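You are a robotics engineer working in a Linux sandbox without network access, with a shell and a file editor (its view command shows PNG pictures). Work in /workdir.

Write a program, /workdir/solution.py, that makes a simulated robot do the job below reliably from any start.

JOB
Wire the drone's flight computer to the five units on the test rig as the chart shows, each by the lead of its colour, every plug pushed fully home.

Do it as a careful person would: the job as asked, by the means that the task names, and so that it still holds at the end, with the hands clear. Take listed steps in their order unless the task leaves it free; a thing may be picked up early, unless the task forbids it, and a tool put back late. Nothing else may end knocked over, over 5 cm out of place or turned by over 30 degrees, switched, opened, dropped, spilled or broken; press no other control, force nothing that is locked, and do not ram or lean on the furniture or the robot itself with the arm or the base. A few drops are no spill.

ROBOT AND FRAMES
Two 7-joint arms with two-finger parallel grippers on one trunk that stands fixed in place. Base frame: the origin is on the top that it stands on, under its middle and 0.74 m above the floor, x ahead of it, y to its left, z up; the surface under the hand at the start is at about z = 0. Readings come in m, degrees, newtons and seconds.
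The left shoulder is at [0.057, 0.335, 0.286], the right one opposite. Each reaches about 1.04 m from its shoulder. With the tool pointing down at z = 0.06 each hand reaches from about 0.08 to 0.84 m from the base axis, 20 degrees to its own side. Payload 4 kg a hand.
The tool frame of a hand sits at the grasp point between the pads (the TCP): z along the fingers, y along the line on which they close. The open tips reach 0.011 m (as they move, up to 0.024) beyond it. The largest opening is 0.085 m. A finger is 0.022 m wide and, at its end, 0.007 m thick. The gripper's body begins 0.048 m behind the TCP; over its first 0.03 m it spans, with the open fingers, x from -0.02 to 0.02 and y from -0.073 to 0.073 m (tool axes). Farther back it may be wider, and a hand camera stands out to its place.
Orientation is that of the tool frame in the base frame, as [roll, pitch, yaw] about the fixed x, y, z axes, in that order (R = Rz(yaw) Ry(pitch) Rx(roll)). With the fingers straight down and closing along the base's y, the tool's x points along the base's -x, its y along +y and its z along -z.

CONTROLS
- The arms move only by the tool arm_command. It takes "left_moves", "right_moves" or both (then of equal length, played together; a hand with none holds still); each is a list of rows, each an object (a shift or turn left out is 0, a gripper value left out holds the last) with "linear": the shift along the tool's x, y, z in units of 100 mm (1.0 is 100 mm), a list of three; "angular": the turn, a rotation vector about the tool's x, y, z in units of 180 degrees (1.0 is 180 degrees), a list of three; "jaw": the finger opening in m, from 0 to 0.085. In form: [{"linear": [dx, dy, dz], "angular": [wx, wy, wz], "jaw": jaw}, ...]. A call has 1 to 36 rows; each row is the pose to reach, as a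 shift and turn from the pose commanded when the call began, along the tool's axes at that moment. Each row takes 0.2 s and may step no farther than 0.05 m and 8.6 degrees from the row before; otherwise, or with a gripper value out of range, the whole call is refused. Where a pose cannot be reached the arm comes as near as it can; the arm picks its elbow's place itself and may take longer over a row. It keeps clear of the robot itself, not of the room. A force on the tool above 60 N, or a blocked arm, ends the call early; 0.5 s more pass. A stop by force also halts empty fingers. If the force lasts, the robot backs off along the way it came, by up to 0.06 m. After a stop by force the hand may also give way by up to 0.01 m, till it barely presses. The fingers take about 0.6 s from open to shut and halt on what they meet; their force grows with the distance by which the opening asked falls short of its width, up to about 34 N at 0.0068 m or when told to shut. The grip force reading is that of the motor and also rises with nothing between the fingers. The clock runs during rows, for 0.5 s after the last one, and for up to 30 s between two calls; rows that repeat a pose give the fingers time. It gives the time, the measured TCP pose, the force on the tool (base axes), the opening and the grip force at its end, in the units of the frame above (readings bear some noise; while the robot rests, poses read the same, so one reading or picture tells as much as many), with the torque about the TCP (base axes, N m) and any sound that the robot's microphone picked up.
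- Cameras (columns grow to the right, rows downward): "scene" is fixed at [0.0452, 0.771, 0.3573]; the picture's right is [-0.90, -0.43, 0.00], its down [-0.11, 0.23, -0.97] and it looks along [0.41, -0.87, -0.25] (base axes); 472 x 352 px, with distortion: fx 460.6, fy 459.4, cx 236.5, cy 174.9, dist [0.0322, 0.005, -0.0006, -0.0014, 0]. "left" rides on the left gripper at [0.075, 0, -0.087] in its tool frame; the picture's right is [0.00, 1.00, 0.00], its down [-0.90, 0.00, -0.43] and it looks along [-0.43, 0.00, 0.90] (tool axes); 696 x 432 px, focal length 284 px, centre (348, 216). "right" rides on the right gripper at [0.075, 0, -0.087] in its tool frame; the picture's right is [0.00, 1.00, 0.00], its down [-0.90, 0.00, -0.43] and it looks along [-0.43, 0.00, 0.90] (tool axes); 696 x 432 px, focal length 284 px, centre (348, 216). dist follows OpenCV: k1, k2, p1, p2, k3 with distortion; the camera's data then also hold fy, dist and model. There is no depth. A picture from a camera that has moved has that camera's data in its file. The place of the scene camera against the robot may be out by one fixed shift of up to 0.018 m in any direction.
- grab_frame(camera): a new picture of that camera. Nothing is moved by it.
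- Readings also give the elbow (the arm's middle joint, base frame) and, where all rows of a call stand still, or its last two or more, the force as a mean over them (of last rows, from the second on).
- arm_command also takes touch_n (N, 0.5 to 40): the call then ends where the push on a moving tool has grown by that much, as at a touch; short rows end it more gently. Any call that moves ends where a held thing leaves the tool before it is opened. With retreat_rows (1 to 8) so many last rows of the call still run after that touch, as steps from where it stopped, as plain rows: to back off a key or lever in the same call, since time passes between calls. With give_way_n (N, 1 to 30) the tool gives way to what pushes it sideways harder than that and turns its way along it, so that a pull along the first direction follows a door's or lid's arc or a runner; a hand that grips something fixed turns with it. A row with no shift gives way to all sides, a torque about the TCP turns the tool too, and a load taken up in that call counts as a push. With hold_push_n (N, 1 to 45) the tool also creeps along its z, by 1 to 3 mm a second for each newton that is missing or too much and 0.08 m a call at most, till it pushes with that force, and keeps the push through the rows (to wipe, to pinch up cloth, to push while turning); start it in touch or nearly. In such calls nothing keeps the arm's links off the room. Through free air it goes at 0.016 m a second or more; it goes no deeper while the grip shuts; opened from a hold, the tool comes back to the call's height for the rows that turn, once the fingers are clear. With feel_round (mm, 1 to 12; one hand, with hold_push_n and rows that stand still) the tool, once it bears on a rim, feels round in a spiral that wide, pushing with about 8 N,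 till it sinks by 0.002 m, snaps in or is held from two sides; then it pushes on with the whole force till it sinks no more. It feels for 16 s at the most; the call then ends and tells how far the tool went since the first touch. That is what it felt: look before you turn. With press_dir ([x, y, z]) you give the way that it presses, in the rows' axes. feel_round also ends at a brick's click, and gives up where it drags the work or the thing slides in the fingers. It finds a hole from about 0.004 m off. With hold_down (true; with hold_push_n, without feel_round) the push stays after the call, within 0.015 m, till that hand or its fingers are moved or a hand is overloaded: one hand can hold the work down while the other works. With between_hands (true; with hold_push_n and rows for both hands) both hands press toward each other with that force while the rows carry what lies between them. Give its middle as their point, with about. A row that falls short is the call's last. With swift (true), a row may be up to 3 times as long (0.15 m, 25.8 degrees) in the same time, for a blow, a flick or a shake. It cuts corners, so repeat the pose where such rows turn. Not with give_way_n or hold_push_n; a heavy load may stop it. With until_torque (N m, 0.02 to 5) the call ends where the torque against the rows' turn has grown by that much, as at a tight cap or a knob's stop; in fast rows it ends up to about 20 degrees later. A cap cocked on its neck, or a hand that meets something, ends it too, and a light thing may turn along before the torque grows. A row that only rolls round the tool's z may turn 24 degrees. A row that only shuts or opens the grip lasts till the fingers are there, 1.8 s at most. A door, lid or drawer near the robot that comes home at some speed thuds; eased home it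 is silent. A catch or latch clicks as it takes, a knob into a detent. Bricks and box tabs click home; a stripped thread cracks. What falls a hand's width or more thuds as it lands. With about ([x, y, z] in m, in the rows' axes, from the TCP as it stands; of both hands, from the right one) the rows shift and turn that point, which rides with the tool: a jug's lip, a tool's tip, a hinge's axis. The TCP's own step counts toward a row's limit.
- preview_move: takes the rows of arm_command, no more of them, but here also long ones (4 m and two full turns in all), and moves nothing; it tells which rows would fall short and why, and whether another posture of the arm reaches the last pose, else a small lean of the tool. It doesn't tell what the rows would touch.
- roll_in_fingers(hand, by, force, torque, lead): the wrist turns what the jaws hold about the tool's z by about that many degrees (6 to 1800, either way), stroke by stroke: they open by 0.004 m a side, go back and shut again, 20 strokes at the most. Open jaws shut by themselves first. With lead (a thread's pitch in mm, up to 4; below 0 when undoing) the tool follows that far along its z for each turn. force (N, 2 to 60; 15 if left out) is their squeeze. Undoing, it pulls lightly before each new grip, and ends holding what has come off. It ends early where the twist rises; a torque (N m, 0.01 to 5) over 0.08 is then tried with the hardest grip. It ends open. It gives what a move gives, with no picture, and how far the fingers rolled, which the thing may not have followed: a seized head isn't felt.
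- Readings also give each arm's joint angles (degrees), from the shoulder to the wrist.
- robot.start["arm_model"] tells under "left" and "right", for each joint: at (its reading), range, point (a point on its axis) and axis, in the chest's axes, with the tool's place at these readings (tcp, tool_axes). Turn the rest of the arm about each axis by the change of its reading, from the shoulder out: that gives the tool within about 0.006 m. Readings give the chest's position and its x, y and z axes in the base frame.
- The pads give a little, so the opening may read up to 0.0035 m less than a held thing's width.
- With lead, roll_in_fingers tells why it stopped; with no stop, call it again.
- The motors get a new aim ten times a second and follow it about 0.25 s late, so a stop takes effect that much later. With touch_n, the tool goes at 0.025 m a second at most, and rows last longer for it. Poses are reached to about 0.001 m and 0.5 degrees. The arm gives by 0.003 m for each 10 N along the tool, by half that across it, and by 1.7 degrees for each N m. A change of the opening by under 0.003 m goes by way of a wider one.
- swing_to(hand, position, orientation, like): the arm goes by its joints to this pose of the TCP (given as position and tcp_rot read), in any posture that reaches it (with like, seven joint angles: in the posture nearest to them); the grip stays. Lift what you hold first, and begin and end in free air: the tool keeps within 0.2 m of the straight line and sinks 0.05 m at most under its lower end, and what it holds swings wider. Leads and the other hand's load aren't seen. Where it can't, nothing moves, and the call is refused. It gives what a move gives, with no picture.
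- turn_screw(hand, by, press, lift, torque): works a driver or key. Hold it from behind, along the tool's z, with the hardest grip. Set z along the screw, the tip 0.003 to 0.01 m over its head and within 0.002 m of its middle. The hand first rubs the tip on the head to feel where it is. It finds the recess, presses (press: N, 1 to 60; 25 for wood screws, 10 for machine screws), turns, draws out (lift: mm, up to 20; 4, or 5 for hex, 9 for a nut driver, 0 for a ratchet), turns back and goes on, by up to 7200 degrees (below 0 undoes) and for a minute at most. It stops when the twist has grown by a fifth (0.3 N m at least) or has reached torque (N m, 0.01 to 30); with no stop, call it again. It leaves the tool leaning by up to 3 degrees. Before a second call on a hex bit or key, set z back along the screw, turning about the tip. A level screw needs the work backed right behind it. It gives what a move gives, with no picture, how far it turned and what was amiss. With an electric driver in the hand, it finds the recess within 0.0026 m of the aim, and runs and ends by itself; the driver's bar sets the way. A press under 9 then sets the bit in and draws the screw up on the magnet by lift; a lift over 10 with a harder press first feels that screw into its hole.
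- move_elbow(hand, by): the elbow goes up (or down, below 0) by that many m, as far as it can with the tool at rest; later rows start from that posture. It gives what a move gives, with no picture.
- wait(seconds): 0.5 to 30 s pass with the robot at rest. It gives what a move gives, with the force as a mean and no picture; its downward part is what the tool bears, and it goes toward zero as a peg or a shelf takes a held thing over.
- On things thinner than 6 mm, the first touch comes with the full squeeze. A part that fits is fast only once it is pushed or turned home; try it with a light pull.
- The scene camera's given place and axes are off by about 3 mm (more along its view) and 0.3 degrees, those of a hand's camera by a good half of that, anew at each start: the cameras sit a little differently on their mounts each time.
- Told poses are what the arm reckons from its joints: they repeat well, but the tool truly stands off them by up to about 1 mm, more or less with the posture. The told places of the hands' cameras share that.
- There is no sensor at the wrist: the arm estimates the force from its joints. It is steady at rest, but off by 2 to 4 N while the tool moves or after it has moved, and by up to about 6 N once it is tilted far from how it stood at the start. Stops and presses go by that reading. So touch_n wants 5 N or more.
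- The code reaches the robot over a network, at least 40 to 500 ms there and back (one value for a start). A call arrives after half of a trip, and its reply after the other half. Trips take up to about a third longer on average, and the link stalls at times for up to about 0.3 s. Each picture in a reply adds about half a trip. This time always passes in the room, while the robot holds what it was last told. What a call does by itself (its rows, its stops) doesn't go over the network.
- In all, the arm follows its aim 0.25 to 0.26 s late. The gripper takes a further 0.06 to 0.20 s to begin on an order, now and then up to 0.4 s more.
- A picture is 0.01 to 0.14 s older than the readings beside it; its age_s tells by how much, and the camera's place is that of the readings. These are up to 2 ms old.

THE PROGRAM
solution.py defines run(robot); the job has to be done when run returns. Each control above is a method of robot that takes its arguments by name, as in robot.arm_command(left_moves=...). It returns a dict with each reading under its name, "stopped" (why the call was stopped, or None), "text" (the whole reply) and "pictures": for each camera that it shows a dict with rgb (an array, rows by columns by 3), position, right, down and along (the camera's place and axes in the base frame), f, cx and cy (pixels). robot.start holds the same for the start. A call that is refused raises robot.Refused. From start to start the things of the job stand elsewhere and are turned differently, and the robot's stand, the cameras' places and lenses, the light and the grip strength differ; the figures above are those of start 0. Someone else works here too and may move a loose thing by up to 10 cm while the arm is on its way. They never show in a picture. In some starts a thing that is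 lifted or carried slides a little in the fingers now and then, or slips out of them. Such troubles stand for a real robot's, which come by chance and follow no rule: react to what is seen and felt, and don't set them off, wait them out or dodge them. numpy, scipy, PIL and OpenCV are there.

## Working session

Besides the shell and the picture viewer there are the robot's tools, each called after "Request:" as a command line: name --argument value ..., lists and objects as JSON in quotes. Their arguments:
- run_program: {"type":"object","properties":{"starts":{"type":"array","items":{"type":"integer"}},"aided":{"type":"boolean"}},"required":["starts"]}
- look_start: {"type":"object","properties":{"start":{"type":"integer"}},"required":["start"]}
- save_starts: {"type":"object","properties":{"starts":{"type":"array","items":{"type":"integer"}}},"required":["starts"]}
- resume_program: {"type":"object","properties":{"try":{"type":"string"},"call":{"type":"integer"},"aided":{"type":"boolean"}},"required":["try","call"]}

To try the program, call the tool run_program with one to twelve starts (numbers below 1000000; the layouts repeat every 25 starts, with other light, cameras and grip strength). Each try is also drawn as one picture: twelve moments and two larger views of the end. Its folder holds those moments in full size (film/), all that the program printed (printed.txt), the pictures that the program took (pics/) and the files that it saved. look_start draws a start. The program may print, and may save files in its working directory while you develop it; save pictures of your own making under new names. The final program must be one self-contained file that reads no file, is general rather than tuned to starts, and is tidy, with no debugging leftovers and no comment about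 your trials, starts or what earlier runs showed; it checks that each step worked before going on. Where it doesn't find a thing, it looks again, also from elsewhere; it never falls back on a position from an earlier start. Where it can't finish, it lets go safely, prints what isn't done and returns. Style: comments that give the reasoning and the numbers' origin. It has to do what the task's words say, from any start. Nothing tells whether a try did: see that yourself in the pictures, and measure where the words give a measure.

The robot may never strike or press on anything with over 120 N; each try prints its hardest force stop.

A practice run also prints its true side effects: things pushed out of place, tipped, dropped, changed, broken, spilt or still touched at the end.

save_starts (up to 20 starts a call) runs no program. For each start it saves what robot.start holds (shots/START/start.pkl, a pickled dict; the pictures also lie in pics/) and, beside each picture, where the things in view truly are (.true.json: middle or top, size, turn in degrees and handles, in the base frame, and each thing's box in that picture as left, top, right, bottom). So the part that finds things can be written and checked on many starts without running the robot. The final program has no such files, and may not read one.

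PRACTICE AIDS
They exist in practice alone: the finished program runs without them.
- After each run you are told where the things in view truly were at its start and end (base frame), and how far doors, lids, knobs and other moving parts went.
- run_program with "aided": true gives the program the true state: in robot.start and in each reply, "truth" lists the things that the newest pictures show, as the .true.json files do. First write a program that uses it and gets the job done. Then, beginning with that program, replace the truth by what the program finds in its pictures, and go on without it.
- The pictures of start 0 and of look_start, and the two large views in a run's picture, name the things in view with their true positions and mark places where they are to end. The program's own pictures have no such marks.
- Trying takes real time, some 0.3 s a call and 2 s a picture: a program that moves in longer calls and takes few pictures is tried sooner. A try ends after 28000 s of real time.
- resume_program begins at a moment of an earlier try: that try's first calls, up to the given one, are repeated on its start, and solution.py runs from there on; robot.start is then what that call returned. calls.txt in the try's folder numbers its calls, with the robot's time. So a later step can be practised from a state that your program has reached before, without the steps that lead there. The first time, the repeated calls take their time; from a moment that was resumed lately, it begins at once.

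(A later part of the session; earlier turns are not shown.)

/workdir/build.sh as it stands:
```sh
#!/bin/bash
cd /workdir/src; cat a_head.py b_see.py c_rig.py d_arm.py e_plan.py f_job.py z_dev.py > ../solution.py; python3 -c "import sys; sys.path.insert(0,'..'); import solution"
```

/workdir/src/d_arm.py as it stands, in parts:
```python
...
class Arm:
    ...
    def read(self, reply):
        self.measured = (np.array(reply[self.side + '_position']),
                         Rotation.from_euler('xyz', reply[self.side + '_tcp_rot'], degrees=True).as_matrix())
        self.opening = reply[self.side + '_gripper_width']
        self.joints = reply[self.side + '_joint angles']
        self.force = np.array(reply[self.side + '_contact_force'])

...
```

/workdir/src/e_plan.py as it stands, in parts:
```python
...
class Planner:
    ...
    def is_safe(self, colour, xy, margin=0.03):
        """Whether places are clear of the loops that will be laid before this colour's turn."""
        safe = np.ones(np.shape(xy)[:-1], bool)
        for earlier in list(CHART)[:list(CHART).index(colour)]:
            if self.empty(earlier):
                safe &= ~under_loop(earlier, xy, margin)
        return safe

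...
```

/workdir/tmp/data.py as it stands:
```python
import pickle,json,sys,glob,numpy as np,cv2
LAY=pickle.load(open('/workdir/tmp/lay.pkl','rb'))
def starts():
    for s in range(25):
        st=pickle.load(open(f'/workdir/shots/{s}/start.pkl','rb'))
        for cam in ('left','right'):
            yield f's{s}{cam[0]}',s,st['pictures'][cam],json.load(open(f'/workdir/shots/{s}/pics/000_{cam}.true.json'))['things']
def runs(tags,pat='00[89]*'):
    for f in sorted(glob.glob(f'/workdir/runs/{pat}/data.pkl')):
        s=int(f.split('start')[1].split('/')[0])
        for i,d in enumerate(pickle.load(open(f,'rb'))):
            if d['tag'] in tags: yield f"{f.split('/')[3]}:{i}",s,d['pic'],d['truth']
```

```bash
        ends = [socket_xy(socket) for socket in CHART[plug.colour] if socket in self.seated]
        return ends[0] if ends else (self.partner(plug) or plug).xy

    def in_the_way(self, plug, xy):
        """Other leads' loose plugs that the cable would sweep or come to lie on if the plug went to xy."""
        # A cable leaves its plug straight back and has turned away after 0.15 at most. Plugs between the
        # path and the rig count too, since their cables cross it, and so do those right beside the goal.
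        corners = np.float32([plug.xy, plug.xy - 0.15 * heading(plug.yaw), [0, plug.xy[1]],
                              xy - [0.12, 0], [0, xy[1] - 0.02], [0, xy[1] + 0.02]])
        hull = cv2.convexHull(corners)
        return [other for other in self.plugs if other.colour != plug.colour
                and cv2.pointPolygonTest(hull, tuple(map(float, other.xy)), True) > -0.028]

    def upsets_partner(self, plug, xy):
        """Passing over the loose other end twists the cable a full turn, which can roll that plug over."""
        partner = self.partner(plug)
        if partner is None:
            return False
        before, after = plug.xy[1] - partner.xy[1], xy[1] - partner.xy[1]
        return before * after < 0 or abs(after) < 0.03

    def is_safe(self, colour, xy, margin=0.03):
        """Whether places are clear of the loops that will be laid before this colour's turn."""
        safe = np.ones(np.shape(xy)[:-1], bool)
        for earlier in list(CHART)[:list(CHART).index(colour)]:
            if self.empty(earlier):
                safe &= ~under_loop(earlier, xy, margin)
        return safe

    def grasps(self, plug, arms, plain=False):
        """The grasps within reach and clear of the rig, simplest first. A plain one can go on to a socket."""
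        turns = (0, -10, 10, -20, 20) if plain else (0, -10, 10, -20, 20, 180, 160, -160)
        leans = (0,) if plain else (0, -12, 12, -24, 24)
        options = [Grasp(arm, turn, lean, back) for arm in arms for turn in turns for lean in leans
                   for back in (BACK, BACK + 0.004)]
        options.sort(key=lambda g: abs(wrap(2 * g.turn)) / 2 + reverse(g) / 4 + abs(g.lean) + 1000 * g.back
                     + 10 * abs(g.arm.body.frame.from_base(g.arm.shoulder)[1] - plug.xy[1]))
        return [grasp for grasp in options if self.fits(plug, grasp)]

    def fits(self, plug, grasp, spare=0.0):
        pose = grasp_pose(plug, grasp)
        return (grasp.arm.reaches(pose, spare) and grasp.arm.reaches(hover_pose(pose), spare)
                and has_room(pose, opening(plug, grasp.turn), self.seated))

    def serving(self, socket):
        """The arms that reach a socket."""
        return [arm for arm in self.arms if arm.reaches(pose_of(-0.01, SOCKET_Y[socket], 0.07), 0.03)]

    def height(self, plug, xy):
        """Carry low, unless the cable has to be lifted over loose plugs."""
        return 0.2 if self.in_the_way(plug, xy) else 0.095

    def to_socket(self, plug, socket):
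        """One hand takes the plug straight to the socket, if that leaves the other plug lying as it is."""
        xy = socket_xy(socket)
        if self.partner(plug) and (abs(xy[1] - self.far_end(plug)[1]) > SLACK or self.upsets_partner(plug, xy)):
            return None
        grasps = self.grasps(plug, self.serving(socket), plain=True)
        return [Move(plug, grasps[0], socket, None, self.height(plug, xy))] if grasps else None

    def with_both_hands(self, colour):
        """Each hand takes the plug on its side, and the whole lead travels through the air."""
        moves = []
        for arm, plug, socket in zip(self.arms, self.loose(colour), self.empty(colour)):
            grasps = self.grasps(plug, [arm], plain=True)
            if not grasps:
                return self.to_spot(plug, [arm])
            moves.append(Move(plug, grasps[0], socket, None, 0.2))

        # The first plug is held off to its hand's side while the second is picked: best toward free table.
        def cost(move):
            xy = np.array([move.plug.xy[0], self.far_end(move.plug)[1] + move.grasp.arm.sign * APART])
            return len(self.in_the_way(move.plug, xy)) - abs(xy[1])
        return sorted(moves, key=cost)

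    def to_spot(self, plug, takers, cost_of=None, grasps=None):
        """The cheapest move to a clear spot from which one of the takers can go on with a plain grasp."""
        poses = grid(np.arange(-0.23, -0.045, 0.015), np.arange(-0.54, 0.5, 0.007), np.arange(-40, 41, 20)).reshape(-1, 3)
        xy, other = poses[:, :2], self.far_end(plug)
        costs = cost_of(xy) if cost_of else 0.5 * np.linalg.norm(xy - plug.xy, axis=1) + 2 * ~self.is_safe(plug.colour, xy)
        costs += 0.002 * np.abs(poses[:, 2] - resting_yaw(xy, other))
        costs += 3 * np.maximum(np.linalg.norm(xy - other, axis=1) - SLACK, 0)
        poses, costs = poses[costs < 3], costs[costs < 3]
        if not len(poses):
            return None
        costs += self.untidiness(plug, poses)
        grasps = grasps or self.grasps(plug, self.arms)
        best, best_cost = None, 5.0
        for k in np.argsort(costs):
            if costs[k] >= best_cost or not grasps:
                break
            spot = Plug(plug.colour, poses[k, :2], poses[k, 2])
            # Let go, a plug may creep 0.02, and should still be within reach then.
            if not any(self.fits(spot, Grasp(arm), 0.02) for arm in takers):
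                continue
            cost = costs[k] + 0.15 * len(self.in_the_way(plug, spot.xy)) + 0.4 * self.upsets_partner(plug, spot.xy)
            for grasp in grasps if cost < best_cost else []:
                swing = wrap(spot.yaw + reverse(grasp)) - wrap(plug.yaw + grasp.turn)
                if abs(swing) < 180 and self.fits(spot, grasp._replace(turn=reverse(grasp))):
                    best, best_cost = Move(plug, grasp, None, spot, self.height(plug, spot.xy)), cost
                    break
        self.cost = best_cost
        return best and [best]

    def untidiness(self, plug, poses):
        """What it costs that other leads lie where the plug, the fingers or the cable would come down."""
        def covered(along, across):
            places = footprint(poses[:, :2], poses[:, 2], along, across)
            clutter = np.max([table.at(table.others(plug.colour, 5), places) for table in self.maps], 0)
            seen = np.max([table.at(table.seen.astype(np.float32), places) for table in self.maps], 0)
            return (clutter > 0.45).sum(1), seen.min(1) > 0.5

        beside, seen = covered(np.arange(-0.036, 0.037, 0.004), np.arange(-0.028, 0.029, 0.004))
        # A cable under the first 0.08 of the tail props it up, and the plug then lies nose down.
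        behind, _ = covered(np.arange(-0.09, -0.036, 0.004), np.arange(-0.012, 0.013, 0.004))
        cost = 0.4 * ramp(beside, 0, 8) + 0.005 * beside + 0.15 * ramp(behind, 0, 8) + ~seen
        for other in self.plugs:
            if other is not plug:
                cost += 2 * ramp(np.linalg.norm(poses[:, :2] - other.xy, axis=1), 0.052, 0.04)
        return cost

    def aside(self, colour):
        """A move that gets a lead out of the way of those before it."""
        # Best of all is a socket of its own close by.
        for plug, socket in self.pairs(colour):
            xy = socket_xy(socket)
            if abs(xy[1] - plug.xy[1]) < 0.12 and not self.in_the_way(plug, xy):
                moves = self.to_socket(plug, socket)
                if moves:
                    return moves
        options = []
        for plug in self.loose(colour):
            if self.is_safe(colour, plug.xy):
                continue
            # Leave room for the other plug if that has to come along.
            partner = self.partner(plug)
            follows = partner is not None and not self.is_safe(colour, partner.xy)
            beside = np.array([0, 0.06 * np.sign(partner.xy[1] - plug.xy[1]) if follows else 0])

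            def cost_of(xy):
                safe = self.is_safe(colour, xy, 0.04) & self.is_safe(colour, xy + beside, 0.04)
                return np.where(safe, np.abs(xy[:, 1] - plug.xy[1]) + 2 * np.abs(xy[:, 0] + 0.08), np.inf)
            moves = self.to_spot(plug, self.arms, cost_of)
            if moves:
                options.append((self.cost, moves))
        return min(options, key=lambda option: option[0])[1] if options else None

    def pairs(self, colour):
        """(plug, socket) for a lead, the least disturbing first."""
        def cost(pair):
            plug, socket = pair
            xy = socket_xy(socket)
            crossed = self.loose(colour)[0] is not plug if socket == self.empty(colour)[0] else self.loose(colour)[-1] is not plug
            return (0.3 * len(self.blockers(plug, xy)) + self.upsets_partner(plug, xy) + 0.2 * crossed
                    + 0.5 * abs(xy[1] - plug.xy[1]))
        return sorted(((plug, socket) for plug in self.loose(colour) for socket in self.empty(colour)), key=cost)

    def blockers(self, plug, xy):
        return [other for other in self.in_the_way(plug, xy) if not self.is_safe(other.colour, other.xy)]

    def clear_away(self, plugs):
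        return next(filter(None, (self.aside(plug.colour) for plug in plugs)), None)

    def next_moves(self, colour):
        """What to do next for a lead: one move, two for both hands at once, or None."""
        pairs = self.pairs(colour)
        if len(self.loose(colour)) < len(self.empty(colour)) or not pairs:
            return None
        plug, socket = pairs[0]
        moves = self.clear_away(self.blockers(plug, socket_xy(socket))) or self.to_socket(plug, socket)
        if moves:
            return moves
        if len(pairs) == 1 or abs(SOCKET_Y[socket] - self.far_end(plug)[1]) < SLACK and not self.upsets_partner(plug, socket_xy(socket)):
            return self.to_spot(plug, self.serving(socket))     # it only needs laying straight
        covered = [other for other in self.plugs if other.colour != colour and under_loop(colour, other.xy, 0.03)]
        return self.clear_away(covered) or self.with_both_hands(colour)
EOF
cat > src/f_job.py <<'EOF'


# ---------------------------------------------------------------------------------- the job

LOOKOUT = {'left': pose_of(-0.01, 0.17, 0.26, 0, -20),      # at this lean the camera looks almost straight down
           'right': pose_of(-0.01, -0.23, 0.26, 0, -20)}

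# Where to try the nose, as (left, up, lean), until it snaps home. A socket takes a plug from 0.0013 off
# and 7 degrees askew. One that was picked with its tail propped up points down and sits 0.0025 low.
TRIES = ((0, 0, 0), (0, 0.002, 0), (0, 0.0025, 12), (0, -0.002, 0), (0.0015, 0.001, 0), (-0.0015, 0.001, 0),
         (0, 0.003, 22), (0, 0.0045, 6))

# A plug in a hand: its nose's tip lies ahead of the TCP and below it.
Held = namedtuple('Held', 'plug grasp ahead below')


class Job:
    def __init__(self, robot):
        self.body = Body(robot)
        self.seated = set()
        self.planner = None

    def rest_pose(self, arm):
        """Up and out to the arm's own side, where it leaves the whole rig to the other arm."""
        return pose_of(*self.body.frame.from_base([0.33, 0.53 * arm.sign, 0.33]), 25 * arm.sign)

    def rise(self, arm):
        """A pose straight above the hand, clear of the rig (0.135 high)."""
        pose = arm.aimed
        pose[2] = max(pose[2], 0.17)
        return pose

    def withdraw(self, *arms):
        self.body.move({arm: [self.rise(arm), self.rest_pose(arm)] for arm in arms})

    def find_rig(self):
        body, arm = self.body, self.body.right
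        for hand in body.arms:
            body.straighten(hand, self.rest_pose(hand))
        rough = spot_rig(body.robot.start['pictures']['right']) or spot_rig(body.robot.start['pictures']['left'])
        for x, y in ((0.35, -0.2), (0.35, -0.4), (0.35, 0.0), (0.5, -0.2)):
            if rough is None:
                body.move({arm: [pose_of(x, y, 0.38)], body.left: [self.rest_pose(body.left)]}, {arm: 0.085})
                rough = spot_rig(arm.snapshot())
        for _ in range(3):
            if rough is None:
                return False
            # From straight above, between the open fingers, the orange unit shows its top alone.
            body.frame = rough
            body.move({arm: [pose_of(-0.04, SOCKET_Y['PILOT'], 0.26, 0, -20)], body.left: [self.rest_pose(body.left)]},
                      {arm: 0.085})
            data = arm.snapshot()
            closer = spot_rig(data)
            if closer is not None and np.linalg.norm(closer.origin - rough.origin) < 0.02:
                body.frame = square_up(closer, data)
                return True
            rough = closer
        return False

    def survey(self):
        """Look over the table with both hands; returns the maps and the loose plugs."""
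        body = self.body
        body.move({arm: [self.rise(arm), LOOKOUT[arm.side]] for arm in body.arms})
        maps = []
        for arm, (low, high) in ((body.left, (-0.09, 0.56)), (body.right, (-0.6, 0.03))):
            maps.append(TableMap(arm.picture(), (-0.3, low), (0.03, high), self.seated))
        for colour, sockets in CHART.items():
            for socket in self.seated & set(sockets):
                if not maps[SOCKET_Y[socket] < -0.03].holds(socket, colour):
                    note('not seen in', socket)
                    self.seated.remove(socket)
        plugs = []
        for colour, sockets in CHART.items():
            wanted = len(set(sockets) - self.seated)
            if wanted:
                plugs += distinct([plug for table in maps for plug in table.plugs(colour)])[:wanted]
        return maps, plugs

    def approach(self, plug, grasp, others):
        """Hover over a plug and look closely, following it if it has shifted. Returns (plug, grasp, map) or None."""
        arm = grasp.arm
        for again in range(3):
            hover = hover_pose(grasp_pose(plug, grasp))
            way = [hover] if again else [pose_of(*hover[:2], 0.17, *hover[3:]), hover]
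            self.body.move({arm: way, **others}, {arm: opening(plug, grasp.turn)})
            table = TableMap(arm.picture(), plug.xy - 0.09, plug.xy + 0.09, self.seated)
            close = [p for p in table.plugs(plug.colour) if np.linalg.norm(p.xy - plug.xy) < 0.035]
            note('close', close)
            if not close:
                return None
            expected, plug = plug, close[0]
            options = [g for g in self.planner.grasps(plug, [arm]) if g.lean == grasp.lean and reverse(g) == reverse(grasp)]
            if not options:
                return None
            planned, grasp = grasp, options[0]
            if np.linalg.norm(plug.xy - expected.xy) < 0.012 and abs(wrap(plug.yaw + grasp.turn - expected.yaw - planned.turn)) < 20:
                return plug, grasp, table
        return None

    def pick(self, move, others):
        """Come down round the plug and grip it, while the other arm may go its way. Returns a Held or None."""
        found = self.approach(move.plug, move.grasp, others)
        if found is None:
            return None
        plug, grasp, table = found
        arm, shape = grasp.arm, SHAPE[plug.colour]
        jaw = opening(plug, grasp.turn)
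        across = np.arange(shape.width / 2 + 0.003, jaw / 2 + 0.008, 0.001)
        pose = grasp_pose(plug, grasp)
        under = table.at(table.others(None), footprint(plug.xy - grasp.back * heading(plug.yaw), pose[3],
                                                       np.arange(-0.012, 0.0121, 0.001), np.r_[-across, across]))
        crowded = (under > 0.5).sum() > 15
        if crowded:
            note('crowded', (under > 0.5).sum())
            pose = grasp_pose(plug, grasp, gap=0.0045)
        pose = arm.corrected(pose)
        arm.move(pose + pose_of(z=0.02), jaw=jaw)
        if not arm.move(pose, step=0.005, touch_n=10) and arm.pose[2] > pose[2] + 0.002:
            note('landed on something', arm.pose - pose)
            return None
        arm.grip(0.0)
        note('grip', arm.opening)
        mark('shut', arm)
        if abs(arm.opening - shape.width) > 0.0015:
            arm.grip(jaw)
            return None
        return Held(plug, grasp, grasp.back + shape.tip, arm.pose[2] - shape.height / 2)

    def carry(self, goals, height):
        """Lift, cross behind the seated plugs and come down to just above the goals."""
        ways = {}
        for arm, goal in goals.items():
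            start = arm.aimed
            over = [start + share * (goal - start) for share in (0.15, 0.85)]
            for pose in over:
                pose[0], pose[2] = min(pose[0], -0.07), height
            ways[arm] = [start + pose_of(z=0.03), *over, goal + pose_of(-0.005, 0, 0.03)]
        self.body.move(ways, step=0.03)

    def still_holds(self, held):
        return abs(held.grasp.arm.opening - SHAPE[held.plug.colour].width) < 0.002

    def lay_down(self, held, spot, height):
        grasp = held.grasp._replace(turn=reverse(held.grasp))
        arm = grasp.arm
        pose = grasp_pose(spot, grasp)
        pose[2] = max(pose[2], held.below + SHAPE[spot.colour].height / 2) + 0.0005
        self.carry({arm: pose}, height)
        if self.still_holds(held):
            arm.move(pose + pose_of(z=0.008), step=0.03)
            arm.move(pose, step=0.004, touch_n=10)
            mark('laid', arm)
        arm.grip(opening(spot, 0, 0.004))

    def put_back(self, held):
        """Lay a plug on a clear spot near the hand."""
        arm = held.grasp.arm
        here = held.plug._replace(xy=arm.pose[:2], yaw=0)
        planner = self.planner
        planner.plugs = [here if plug.colour == here.colour else plug for plug in planner.plugs]
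        moves = planner.to_spot(here, planner.arms, grasps=[held.grasp._replace(turn=0)])
        self.lay_down(held, moves[0].spot if moves else here._replace(xy=np.array([-0.08, here.xy[1]])), 0.095)

    def plug_in(self, held, socket):
        """From just above the socket's front: line up by eye and push until the plug snaps home."""
        arm, colour = held.grasp.arm, held.plug.colour
        shape = SHAPE[colour]
        if not self.still_holds(held):
            note('lost')
            return False
        arm.move(socket_pose(socket, held.ahead, held.below), step=0.02)
        offset = socket_offset(arm.picture(), colour, arm.pose[:3] - [0, 0, held.below])
        shift = 0 if offset is None else arm.pose[1] + offset - SOCKET_Y[socket]
        for count, (left, up, lean) in enumerate(TRIES):
            target = socket_pose(socket, held.ahead, held.below, lean) + pose_of(0.003, shift + left, up)
            for _ in range(3):
                arm.move(arm.corrected(target), step=0.02)
                if np.abs(arm.pose - target)[1:3].max() < 0.0005:
                    break
            self.body.log = ''
            mark('push', arm)
            arm.move(arm.aimed + pose_of(STAND_OFF + shape.depth + 0.008), step=0.0015, touch_n=28 if count else 20)
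            depth = arm.pose[0] - target[0] + 0.003 - STAND_OFF
            note('push', count, round(depth * 1000, 1), 'snap' in self.body.log, ((arm.pose - target)[1:3] * 1000).round(1), 'F', arm.force)
            if 'snap' in self.body.log:
                self.seated.add(socket)
                before = arm.pose
                arm.grip(shape.width + 0.005)
                note('let go', ((arm.pose - before)[:3] * 1000).round(1), arm.force)
                arm.move(arm.aimed + pose_of(-0.004, 0, 0.04))
                return True
            arm.move(arm.aimed - pose_of(arm.pose[0] - target[0]), step=0.02)
            if not self.still_holds(held):
                return False
        self.put_back(held)
        return False

    def with_one_hand(self, move):
        other = self.body.other(move.grasp.arm)
        held = self.pick(move, {other: [self.rest_pose(other)]})
        if held and move.socket:
            self.carry({held.grasp.arm: socket_pose(move.socket, held.ahead, held.below)}, move.height)
            self.plug_in(held, move.socket)
        elif held:
            self.lay_down(held, move.spot, move.height)

    def with_both_hands(self, first, second):
        arm, other = first.grasp.arm, second.grasp.arm
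        held = {first.socket: self.pick(first, {other: [self.rest_pose(other)]})}
        if held[first.socket] is None:
            return
        # Make room for the second hand, low enough that the cable doesn't lift the other plug's tail.
        lifted = arm.aimed + pose_of(z=0.03)
        y = arm.sign * max(arm.sign * lifted[1], arm.sign * second.plug.xy[1] + APART)
        arm.move(lifted, pose_of(-0.07, y, 0.065, 20 * arm.sign), step=0.025)
        held[second.socket] = self.pick(second, {})
        if held[second.socket] is None:
            self.withdraw(other)
            self.lay_down(held[first.socket], first.plug, 0.065)
            return
        # The unit's plug goes in first; meanwhile the other hand waits on the computer's side.
        port, unit = CHART[first.plug.colour]
        leader, trailer = held[unit].grasp.arm, held[port].grasp.arm
        self.carry({leader: socket_pose(unit, held[unit].ahead, held[unit].below),
                    trailer: pose_of(-0.08, SOCKET_Y[unit] + trailer.sign * APART, 0.08)}, first.height)
        self.plug_in(held[unit], unit)
        self.withdraw(leader)
        self.carry({trailer: socket_pose(port, held[port].ahead, held[port].below)}, 0.11)
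        self.plug_in(held[port], port)

    def work(self):
        if not self.find_rig():
            return
        note('rig', self.body.frame.origin, self.body.frame.axes[1, 0] * 57.3)
        for _ in range(22):
            maps, plugs = self.survey()
            for arm in self.body.arms:
                self.body.straighten(arm, LOOKOUT[arm.side])
            self.planner = Planner(self.body.arms, maps, plugs, self.seated)
            moves = next(filter(None, map(self.planner.next_moves, CHART)), None)
            mark('plan', (plugs, moves))
            if moves is None:
                return
            if len(moves) == 1:
                self.with_one_hand(*moves)
            else:
                self.with_both_hands(*moves)


def run(robot):
    job = Job(robot)
    job.work()
    job.withdraw(*job.body.arms)
    for colour, sockets in CHART.items():
        for socket in sockets:
            if socket not in job.seated:
                print(f'Not done: the {colour} lead is not plugged into {socket}.')
EOF
python3 - <<'P'
import re
p='/workdir/src/b_see.py'; s=open(p).read()
s=s.replace("""        self.clutter = np.max(list(self.layers.values()), 0)
        self.loose = np.ones_like(self.clutter)         # 0 where a seated plug hides the table
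""","""        self.loose = np.ones(self.seen.shape, np.float32)       # 0 where a seated plug hides the table
""")
s=s.replace("""    def at(self, layer, xy):""","""    def others(self, colour, cells=1):
        \"\"\"A layer of all leads but the one of this colour, widened by so many cells.\"\"\"
        layer = np.max([layer for name, layer in self.layers.items() if name != colour], 0)
        return cv2.dilate(layer, np.ones((cells, cells)))

    def at(self, layer, xy):""")
open(p,'w').write(s)
p='/workdir/src/z_dev.py'; s=open(p).read()
s=s.replace("plugs,m=a; STATE","plugs,ms=a; m=ms and ms[0]; STATE")
s=s.replace("""(f"{fmt(m.plug)} -> {m.socket or fmt(m.spot)} {m.grasp.arm.side[0]}{fmt(tuple(m.grasp[1:]))} h{m.height}" if m else 'none')""","""(' + '.join(f"{fmt(m.plug)} -> {m.socket or fmt(m.spot)} {m.grasp.arm.side[0]}{fmt(tuple(m.grasp[1:]))} h{m.height}" for m in ms) if m else 'none')""")
s=s.replace("tool_axes(*p[3:])","tool_axes(p)")
s=s.replace("""                if ex: note""","""                if 'touch_n' in k and r['stopped'] and not STATE.get('shown'): STATE['shown']=1; note('TEXT',r['stopped'])
                if ex: note""")
s=s.replace("and not ('touch_n' in k and 'touch' in l)","and 'changed by as much' not in l").replace("l[:150]","l[:260]")
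open(p,'w').write(s)
p='/workdir/tmp/t_plan.py'
open(p,'w').write('''import sys,time; sys.path.insert(0,'..')
from solution import *
from data import LAY
import pickle
class FakeMap:
    CELL=0.001; low=np.array([-0.3,-0.6]); seen=np.ones((330,1160),bool); at=TableMap.at; others=TableMap.others
    def __init__(s,seated):
        s.layers={c:np.zeros((330,1160),np.float32) for c in CHART}
        for c,ss in CHART.items():
            if set(ss)<=seated:
                a,b=sorted(SOCKET_Y[k] for k in ss); d=0.05+np.sqrt(0.172**2-((b-a)/2)**2)
                P=np.array([(0,a),(-0.06,a),(-d,(a+b)/2),(-0.06,b),(0,b)]); cv2.polylines(s.layers[c],[((P-s.low)*1000).astype(np.int32)[:,::-1].copy()],False,1,4)
st=pickle.load(open('../shots/0/start.pkl','rb'))
class R: start=st
for s in map(int,sys.argv[1:]) if sys.argv[1:] else range(25):
    fx,yc,P=LAY[s]; b=Body(R); b.frame=Frame(fx,yc)
    plugs=[Plug(c,np.array(p[:2])-[fx,yc],y) for c,p,y in P]; seated=set(); out=[]; t0=time.time()
    if len(plugs)<10: continue
    for k in range(24):
        pl=Planner(b.arms,[FakeMap(seated)],plugs,seated); ms=next(filter(None,map(pl.next_moves,CHART)),None)
        if not ms: break
        o=[]
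        for m in ms:
            plugs=[p for p in plugs if p is not m.plug]
            g=m.grasp; x=(f"{g.arm.side[0].upper()}"+(f"t{g.turn}" if g.turn else '')+(f"l{g.lean}" if g.lean else '')+('^' if m.height>0.1 and len(ms)==1 else ''))
            if m.socket: seated.add(m.socket); o.append(f"{m.socket.replace(' ','')[:4].lower()}{x}")
            else: plugs.append(m.spot); o.append(f"{m.plug.colour[0]}({m.spot.xy[0]*100:.0f},{m.spot.xy[1]*100:.0f}){x}")
        out.append('+'.join(o))
    print(s,len(out),len(seated),f'{time.time()-t0:.0f}s',' '.join(out))
''')
P
./build.sh; cd tmp; python3 t_plan.py
```

```text
0 14 10 3s y(-23,-6)R dcinR^ w(-8,-46)R w(-8,-40)R poweR lidaR+lanL usb1L g(-8,39)L g(-8,34)L cameL w(-16,-29)Rl-12 usb2R+radiL g(-13,30)L usb-L+piloR
1 13 10 2s lanR dcinR w(-8,-46)Rl-12 w(-8,-40)Rl-12 poweR y(-5,1)Rl12 lidaR usb1L g(-23,30)R cameL w(-19,-25)Rl-12 usb2R+radiL usb-L+piloR
2 14 10 3s y(-13,-2)L^ dcinR w(-8,-46)R w(-8,-40)R poweR^ lidaR+lanL usb1L g(-8,39)Ll-12 g(-8,34)Ll-12^ cameL w(-14,-34)Rl-12 usb2R+radiL g(-17,27)Ll-12 usb-L+piloR
3 11 10 1s dcinRt10 w(-8,-46)R w(-8,-40)R poweR lidaR+lanL usb1L g(-23,28)R cameL w(-16,-29)Rl-12 usb2R+radiL usb-L+piloR
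4 11 10 1s dcinR w(-23,-22)L w(-23,-15)L^ poweR^ lidaR+lanL usb1L g(-23,29)R cameL w(-14,-35)Rl-24 usb2R+radiL usb-L+piloR
5 12 10 2s dcinR w(-8,-46)R w(-8,-40)R poweR lidaR+lanL usb1L g(-8,34)L cameL w(-14,-34)Rl-12 usb2R+radiL g(-17,27)Ll-12 usb-L+piloR
6 13 10 2s dcinR w(-8,-46)R w(-8,-40)R poweR lidaR+lanL usb1L g(-8,39)L g(-8,34)L cameL w(-11,-38)R usb2R+radiL g(-20,23)Ll-24 usb-L+piloR
7 14 10 3s lanR y(-8,-2)R^ dcinR w(-8,-46)R w(-8,-40)R poweR lidaR usb1L g(-10,34)Rl24 cameL w(-16,-29)Rl-12 usb2R+radiL g(-13,30)L usb-L+piloR
8 14 10 3s y(-23,-6)R^ dcinR w(-8,-46)Rl-12 w(-8,-40)Rl-12^ poweR lidaR+lanL usb1L g(-8,39)L g(-8,34)L cameL w(-16,-29)Rl-12 usb2R+radiL g(-13,30)L usb-L+piloR
9 14 10 3s y(-23,-6)R^ dcinRt20^ w(-8,-46)R w(-8,-40)R poweR lidaR+lanL usb1L g(-8,39)Ll-12 g(-8,34)L cameL w(-16,-31)Rl-24 usb2R+radiL g(-11,31)Ll-12 usb-L+piloR
10 14 10 3s lanR dcinR w(-8,-46)Rl-12 w(-8,-40)Rl-12 poweR lidaR usb1L g(-8,39)L g(-8,34)L cameL w(-16,-29)Rl-12 usb2R+radiL g(-13,30)L usb-L+piloR
11 12 10 2s dcinR w(-8,-46)R w(-8,-40)R poweR lidaR+lanL usb1L g(-23,29)Rl12 b(-14,22)R cameL w(-14,-34)Rl-12 usb2R+radiL usb-L+piloR
12 12 10 2s dcinR w(-8,-46)R w(-8,-40)R poweR lidaR+lanL usb1L g(-8,39)L g(-8,34)L cameL w(-17,-26)Rl-24 usb2R+radiL usb-L+piloR
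14 12 10 3s dcinR w(-8,-46)Rl-12 w(-8,-40)R poweR lidaR+lanL usb1L g(-8,39)L g(-8,34)L cameL w(-19,-25)Rl-12 usb2R+radiL usb-L+piloR
15 12 10 3s dcinR w(-8,-46)R w(-8,-40)R poweR lidaR+lanL usb1L g(-23,29)R cameL w(-16,-31)Rl-24 usb2R+radiL g(-8,34)Ll-12 usb-L+piloR
16 14 10 3s y(-23,-9)L dcinL^ w(-23,-18)L w(-8,-40)R poweR^ lanR y(-17,-3)L lidaR^ usb1R g(-23,30)R cameL usb2R+radiL g(-10,36)R usb-L+piloR
17 11 10 2s dcinR w(-8,-46)R w(-8,-40)R poweR lidaR+lanL usb1L g(-23,31)Rl12 cameL w(-17,-26)Rl-24 usb2R+radiL usb-L+piloR
18 14 10 3s y(-8,-2)R^ dcinR^ w(-8,-46)R w(-8,-40)R poweR^ lidaR+lanL usb1L g(-8,39)L g(-8,34)L cameL w(-16,-29)Rl-12 usb2R+radiL g(-13,30)L usb-L+piloR
19 15 10 3s lanR y(-8,-2)R^ dcinR w(-8,-46)Rl-12 w(-8,-40)Rl-12 poweR lidaR usb1L g(-8,39)L g(-8,34)L cameL w(-16,-29)Rl-12 usb2R+radiL g(-13,30)L usb-L+piloR
20 14 10 3s lanR y(-8,-2)R^ dcinR w(-23,-21)L w(-23,-15)L^ r(-14,-11)L poweR^ lidaR usb1Lt-10 g(-8,34)L cameL w(-10,-37)Ll24 usb2R+radiL usb-L+piloR
21 13 10 3s dcinR w(-8,-46)R w(-8,-40)R^ poweR lidaR+lanL usb1L g(-8,39)L g(-8,34)L cameL w(-14,-34)Rl-12 usb2R+radiL g(-17,27)Ll-12 usb-L+piloR
22 11 10 3s dcinR w(-23,-23)L w(-23,-18)L^ poweR^ lidaR+lanL usb1L g(-23,29)Ll-24 cameL w(-13,-34)L usb2R+radiL usb-Lt10+piloR
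23 13 10 2s dcinR^ w(-8,-46)R w(-8,-40)R poweR lidaR+lanL usb1L g(-8,39)Ll-12 g(-8,34)L cameL w(-16,-29)Rl-12 usb2R+radiL g(-13,30)L usb-L+piloR
24 13 10 3s y(-23,-6)L dcinR w(-8,-46)R w(-8,-40)R poweR y(-20,-4)L lidaR+lanL usb1R g(-23,29)R cameL w(-20,-20)Rl-24 usb2R+radiL usb-L+piloR
```

```bash
cd /workdir; python3 - <<'P'
p='/workdir/src/e_plan.py'; s=open(p).read()
s=s.replace("""                safe = self.is_safe(colour, xy, 0.04) & self.is_safe(colour, xy + beside, 0.04)
""","""                safe = self.is_safe(colour, xy, 0.04) & self.is_safe(colour, xy + beside, 0.04) & (xy[:, 0] > -0.15)
""")
open(p,'w').write(s)
P
./build.sh; cd tmp; python3 t_plan.py | cut -c1-110
```

```text
0 14 10 5s y(-10,-2)R dcinR w(-8,-46)R w(-8,-40)R poweR lidaR+lanL usb1L g(-8,39)L g(-8,34)L cameL w(-16,-29)R
1 13 10 3s lanR dcinR w(-8,-46)Rl-12 w(-8,-40)Rl-12 poweR y(-5,1)Rl12 lidaR usb1L g(-10,34)L cameL w(-19,-25)R
2 14 10 4s y(-13,-2)L^ dcinR w(-8,-46)R w(-8,-40)R poweR^ lidaR+lanL usb1L g(-8,39)Ll-12 g(-8,34)Ll-12^ cameL 
3 12 10 3s dcinRt10 w(-8,-46)R w(-8,-40)R poweR lidaR+lanL usb1L g(-8,39)L cameL w(-16,-29)Rl-12 usb2R+radiL g
4 11 10 3s dcinR w(-8,-46)R w(-8,-40)R^ poweR lidaR+lanL usb1L g(-7,34)L cameL w(-19,-25)Rl-12 usb2R+radiL usb
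5 12 10 3s dcinR w(-8,-46)R w(-8,-40)R poweR lidaR+lanL usb1L g(-8,34)L cameL w(-14,-34)Rl-12 usb2R+radiL g(-1
6 13 10 4s dcinR w(-8,-46)R w(-8,-40)R poweR lidaR+lanL usb1L g(-8,39)L g(-8,34)L cameL w(-11,-38)R usb2R+radi
7 14 10 4s lanR y(-8,-2)R^ dcinR w(-8,-46)R w(-8,-40)R poweR lidaR usb1L g(-10,34)Rl24 cameL w(-16,-29)Rl-12 u
8 14 10 4s y(-8,3)R dcinR w(-8,-46)Rl-12 w(-8,-40)Rl-12^ poweR lidaR+lanL usb1L g(-8,39)L g(-8,34)L cameL w(-1
9 14 10 3s y(-7,-2)R^ dcinRt20^ w(-8,-46)R w(-8,-40)R poweR lidaR+lanL usb1L g(-8,39)Ll-12 g(-8,34)L cameL w(-
10 14 10 4s lanR dcinR w(-8,-46)Rl-12 w(-8,-40)Rl-12 poweR lidaR usb1L g(-8,39)L g(-8,34)L cameL w(-16,-29)Rl-
11 13 10 3s dcinR w(-8,-46)R w(-8,-40)R poweR lidaR+lanL usb1L g(-8,41)L b(-14,22)R cameL w(-14,-34)Rl-12 usb2
12 12 10 2s dcinR w(-8,-46)R w(-8,-40)R poweR lidaR+lanL usb1L g(-8,39)L g(-8,34)L cameL w(-17,-26)Rl-24 usb2R
14 12 10 2s dcinR w(-8,-46)Rl-12 w(-8,-40)R poweR lidaR+lanL usb1L g(-8,39)L g(-8,34)L cameL w(-19,-25)Rl-12 u
15 12 10 2s dcinR w(-8,-46)R w(-8,-40)R poweR lidaR+lanL usb1L g(-8,40)Ll-12 cameL w(-16,-31)Rl-24 usb2R+radiL
16 12 10 2s y(-8,2)R^ dcinL^ w(-8,-46)R w(-8,-40)R poweR^ lidaR+lanL usb1R g(-8,40)L cameL w(-20,-22)Rl-24 usb
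17 11 10 1s dcinR w(-8,-46)R w(-8,-40)R poweR lidaR+lanL usb1L g(-11,34)Rl12 cameL w(-17,-26)Rl-24 usb2R+radiL
18 14 10 3s y(-8,-2)R^ dcinR^ w(-8,-46)R w(-8,-40)R poweR^ lidaR+lanL usb1L g(-8,39)L g(-8,34)L cameL w(-16,-2
19 15 10 3s lanR y(-8,-2)R^ dcinR w(-8,-46)Rl-12 w(-8,-40)Rl-12 poweR lidaR usb1L g(-8,39)L g(-8,34)L cameL w(
20 14 10 2s lanR y(-8,-2)R^ dcinR w(-8,-46)R w(-8,-40)R^ r(-14,-11)L poweR lidaR usb1Lt-10 g(-8,34)L cameL w(-
21 13 10 3s dcinR w(-8,-46)R w(-8,-40)R^ poweR lidaR+lanL usb1L g(-8,39)L g(-8,34)L cameL w(-14,-34)Rl-12 usb2
22 12 10 3s dcinR w(-8,-46)R w(-8,-40)R^ poweR lidaR+lanL usb1L g(-8,39)L cameL w(-14,-34)Rl-12 usb2R+radiL g(
23 13 10 3s dcinR^ w(-8,-46)R w(-8,-40)R poweR lidaR+lanL usb1L g(-8,39)Ll-12 g(-8,34)L cameL w(-16,-29)Rl-12 
24 12 10 3s y(-8,5)R dcinR w(-8,-46)R w(-8,-40)R poweR lidaR+lanL usb1R g(-8,39)L cameL w(-20,-20)Rl-24 usb2R+
```

Request:
run_program --starts '[0,9,16,6]' --aided true

```text
start 0: the program ran to its end; ended at 353 s after 229 calls; force stops 0; side effects: none; picture: runs/011_start0/film.png
truly, at the start (base frame, m): blue lead middle [0.244, 0.122, 0.004]; blue plug middle [0.367, 0.095, 0.005], turned -110.0 degrees; blue plug middle [0.331, 0.062, 0.005], turned -104.0 degrees; white lead middle [0.303, -0.273, 0.003]; white plug middle [0.419, -0.249, 0.005], turned -92.0 degrees; white plug middle [0.417, -0.305, 0.005], turned -92.0 degrees; green lead middle [0.236, 0.185, 0.002]; green plug middle [0.326, 0.258, 0.005], turned -63.0 degrees; green plug middle [0.35, 0.208, 0.005], turned -68.0 degrees; yellow lead middle [0.296, -0.064, 0.003]; yellow plug middle [0.406, -0.017, 0.007], turned -80.0 degrees; yellow plug middle [0.416, -0.072, 0.007], turned -80.0 degrees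; red lead middle [0.226, -0.143, 0.003]; red plug middle [0.344, -0.146, 0.006], turned -105.0 degrees; red plug middle [0.329, -0.2, 0.006], turned -105.0 degrees; wiring chart middle [0.664, -0.02, 0.133], turned -90.0 degrees
truly, at the end (base frame, m): blue lead middle [0.244, 0.122, 0.004]; blue plug middle [0.367, 0.095, 0.005], turned -110.0 degrees; blue plug middle [0.331, 0.062, 0.005], turned -104.0 degrees; white lead middle [0.252, -0.417, 0.003]; white plug middle [0.367, -0.408, 0.005], turned -95.0 degrees; white plug middle [0.363, -0.462, 0.005], turned -105.0 degrees; green lead middle [0.236, 0.185, 0.002]; green plug middle [0.326, 0.258, 0.005], turned -63.0 degrees; green plug middle [0.35, 0.208, 0.005], turned -68.0 degrees; yellow lead middle [0.241, -0.018, 0.003]; yellow plug middle [0.354, -0.009, 0.007], turned -97.0 degrees; yellow plug middle [0.358, -0.028, 0.007], turned -86.0 degrees; red lead middle [0.353, -0.221, 0.019]; red plug middle [0.434, -0.078, 0.036], turned -90.0 degrees; red plug middle [0.434, -0.365, 0.036], turned -90.0 degrees; stapler arm middle [0.641, 0.58, 0.041], turned to -0.0 degrees (shut 0.0, open 9.0)
truly, parts that move: stapler arm turns from 0 (shut) to 9 (open) degrees: -0 at the start, -0 to -0 on the way, -0 at the end
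Not done: the yellow lead is not plugged into LAN.
Not done: the yellow lead is not plugged into LIDAR.
Not done: the blue lead is not plugged into USB 1.
Not done: the blue lead is not plugged into CAMERA.
Not done: the white lead is not plugged into USB 2.
Not done: the white lead is not plugged into RADIO.
Not done: the green lead is not plugged into USB-C.
Not done: the green lead is not plugged into PILOT.
cycles 21 t 353.4

start 9: the program ran to its end; ended at 377 s after 243 calls; force stops 0; side effects: none; picture: runs/011_start9/film.png
truly, at the start (base frame, m): blue lead middle [0.24, 0.061, 0.003]; blue plug middle [0.332, 0.134, 0.005], turned -65.0 degrees; blue plug middle [0.356, 0.083, 0.005], turned -65.0 degrees; white lead middle [0.245, -0.209, 0.003]; white plug middle [0.362, -0.225, 0.005], turned -111.0 degrees; white plug middle [0.341, -0.277, 0.005], turned -111.0 degrees; green lead middle [0.208, 0.25, 0.002]; green plug middle [0.312, 0.304, 0.005], turned -77.0 degrees; green plug middle [0.325, 0.249, 0.005], turned -77.0 degrees; yellow lead middle [0.184, -0.092, 0.003]; yellow plug middle [0.282, -0.024, 0.007], turned -69.0 degrees; yellow plug middle [0.303, -0.076, 0.007], turned -69.0 degrees; red lead middle [0.26, -0.119, 0.003]; red plug middle [0.377, -0.087, 0.006], turned -119.0 degrees; red plug middle [0.35, -0.136, 0.006], turned -119.0 degrees; wiring chart middle [0.614, -0.02, 0.133], turned -90.0 degrees
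truly, at the end (base frame, m): blue lead middle [0.24, 0.062, 0.003]; blue plug middle [0.332, 0.134, 0.005], turned -65.0 degrees; blue plug middle [0.356, 0.083, 0.005], turned -65.0 degrees; white lead middle [0.204, -0.42, 0.003]; white plug middle [0.32, -0.411, 0.005], turned -95.0 degrees; white plug middle [0.314, -0.466, 0.005], turned -105.0 degrees; green lead middle [0.208, 0.25, 0.002]; green plug middle [0.312, 0.304, 0.005], turned -77.0 degrees; green plug middle [0.325, 0.249, 0.005], turned -77.0 degrees; yellow lead middle [0.203, 0.039, 0.006]; yellow plug middle [0.301, -0.021, 0.007], turned -124.0 degrees; yellow plug middle [0.31, -0.001, 0.007], turned -108.0 degrees; red lead middle [0.307, -0.228, 0.019]; red plug middle [0.384, -0.078, 0.036], turned -89.0 degrees; red plug middle [0.384, -0.365, 0.036], turned -90.0 degrees; stapler arm middle [0.591, 0.58, 0.041], turned to -0.0 degrees (shut 0.0, open 9.0)
truly, parts that move: stapler arm turns from 0 (shut) to 9 (open) degrees: -0 at the start, -0 to -0 on the way, -0 at the end
Not done: the yellow lead is not plugged into LAN.
Not done: the yellow lead is not plugged into LIDAR.
Not done: the blue lead is not plugged into USB 1.
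Not done: the blue lead is not plugged into CAMERA.
Not done: the white lead is not plugged into USB 2.
Not done: the white lead is not plugged into RADIO.
Not done: the green lead is not plugged into USB-C.
Not done: the green lead is not plugged into PILOT.
cycles 21 t 376.6

start 16: the program ran to its end; ended at 729 s after 387 calls; force stops 0; side effects: none; picture: runs/011_start16/film.png
truly, at the start (base frame, m): blue lead middle [0.173, 0.062, 0.003]; blue plug middle [0.283, 0.02, 0.005], turned -125.0 degrees; blue plug middle [0.251, -0.026, 0.005], turned -125.0 degrees; white lead middle [0.237, -0.274, 0.003]; white plug middle [0.354, -0.289, 0.005], turned -111.0 degrees; white plug middle [0.334, -0.341, 0.005], turned -111.0 degrees; green lead middle [0.184, 0.194, 0.002]; green plug middle [0.289, 0.244, 0.005], turned -79.0 degrees; green plug middle [0.3, 0.189, 0.005], turned -79.0 degrees; yellow lead middle [0.198, -0.181, 0.004]; yellow plug middle [0.309, -0.144, 0.007], turned -84.0 degrees; yellow plug middle [0.316, -0.2, 0.007], turned -84.0 degrees; red lead middle [0.125, -0.124, 0.003]; red plug middle [0.24, -0.103, 0.006], turned -93.0 degrees; red plug middle [0.237, -0.159, 0.006], turned -93.0 degrees; wiring chart middle [0.602, -0.101, 0.133], turned -89.0 degrees
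truly, at the end (base frame, m): blue lead middle [0.173, 0.062, 0.003]; blue plug middle [0.283, 0.02, 0.005], turned -125.0 degrees; blue plug middle [0.251, -0.026, 0.005], turned -125.0 degrees; white lead middle [0.209, -0.49, 0.003]; white plug middle [0.319, -0.508, 0.005], turned -112.0 degrees; white plug middle [0.312, -0.555, 0.005], turned -114.0 degrees; green lead middle [0.184, 0.194, 0.002]; green plug middle [0.289, 0.244, 0.005], turned -79.0 degrees; green plug middle [0.3, 0.189, 0.005], turned -79.0 degrees; yellow lead middle [0.198, -0.18, 0.004]; yellow plug middle [0.31, -0.146, 0.007], turned -77.0 degrees; yellow plug middle [0.283, -0.115, 0.007], turned -48.0 degrees; red lead middle [0.31, -0.325, 0.025]; red plug middle [0.384, -0.465, 0.037], turned -91.0 degrees; red plug middle [0.384, -0.179, 0.036], turned -86.0 degrees; stapler arm middle [0.591, 0.48, 0.041], turned to -0.0 degrees (shut 0.0, open 9.0)
truly, parts that move: stapler arm turns from 0 (shut) to 9 (open) degrees: -0 at the start, -0 to -0 on the way, -0 at the end
Not done: the yellow lead is not plugged into LAN.
Not done: the yellow lead is not plugged into LIDAR.
Not done: the blue lead is not plugged into USB 1.
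Not done: the blue lead is not plugged into CAMERA.
Not done: the white lead is not plugged into USB 2.
Not done: the white lead is not plugged into RADIO.
Not done: the green lead is not plugged into USB-C.
Not done: the green lead is not plugged into PILOT.
cycles 21 t 729.1

start 6: the program ran to its end; ended at 404 s after 269 calls; force stops 0; side effects: none; picture: runs/011_start6/film.png
truly, at the start (base frame, m): blue lead middle [0.199, 0.145, 0.003]; blue plug middle [0.291, 0.219, 0.005], turned -65.0 degrees; blue plug middle [0.315, 0.169, 0.005], turned -65.0 degrees; white lead middle [0.22, -0.184, 0.003]; white plug middle [0.337, -0.19, 0.005], turned -107.0 degrees; white plug middle [0.321, -0.244, 0.005], turned -107.0 degrees; green lead middle [0.295, 0.341, 0.002]; green plug middle [0.403, 0.384, 0.005], turned -82.0 degrees; green plug middle [0.41, 0.328, 0.005], turned -82.0 degrees; yellow lead middle [0.293, 0.151, 0.004]; yellow plug middle [0.409, 0.169, 0.007], turned -93.0 degrees; yellow plug middle [0.405, 0.113, 0.007], turned -93.0 degrees; red lead middle [0.294, -0.099, 0.003]; red plug middle [0.409, -0.071, 0.006], turned -90.0 degrees; red plug middle [0.409, -0.127, 0.006], turned -90.0 degrees; wiring chart middle [0.662, 0.039, 0.133], turned -91.0 degrees
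truly, at the end (base frame, m): blue lead middle [0.335, 0.27, 0.019]; blue plug middle [0.434, 0.38, 0.036], turned -90.0 degrees; blue plug middle [0.434, 0.158, 0.036], turned -91.0 degrees; white lead middle [0.323, 0.189, 0.018]; white plug middle [0.434, 0.25, 0.036], turned -90.0 degrees; white plug middle [0.434, 0.124, 0.035], turned -90.0 degrees; green lead middle [0.328, 0.007, 0.018]; green plug middle [0.434, 0.09, 0.035], turned -90.0 degrees; green plug middle [0.434, -0.075, 0.036], turned -90.0 degrees; yellow lead middle [0.336, -0.055, 0.018]; yellow plug middle [0.437, 0.056, 0.036], turned -90.0 degrees; yellow plug middle [0.437, -0.17, 0.036], turned -90.0 degrees; red lead middle [0.351, -0.124, 0.019]; red plug middle [0.434, 0.02, 0.036], turned -85.0 degrees; red plug middle [0.434, -0.265, 0.036], turned -90.0 degrees
truly, parts that move: stapler arm turns from 0 (shut) to 9 (open) degrees: -0 at the start, -0 to -0 on the way, -0 at the end
cycles 13 t 403.8
```

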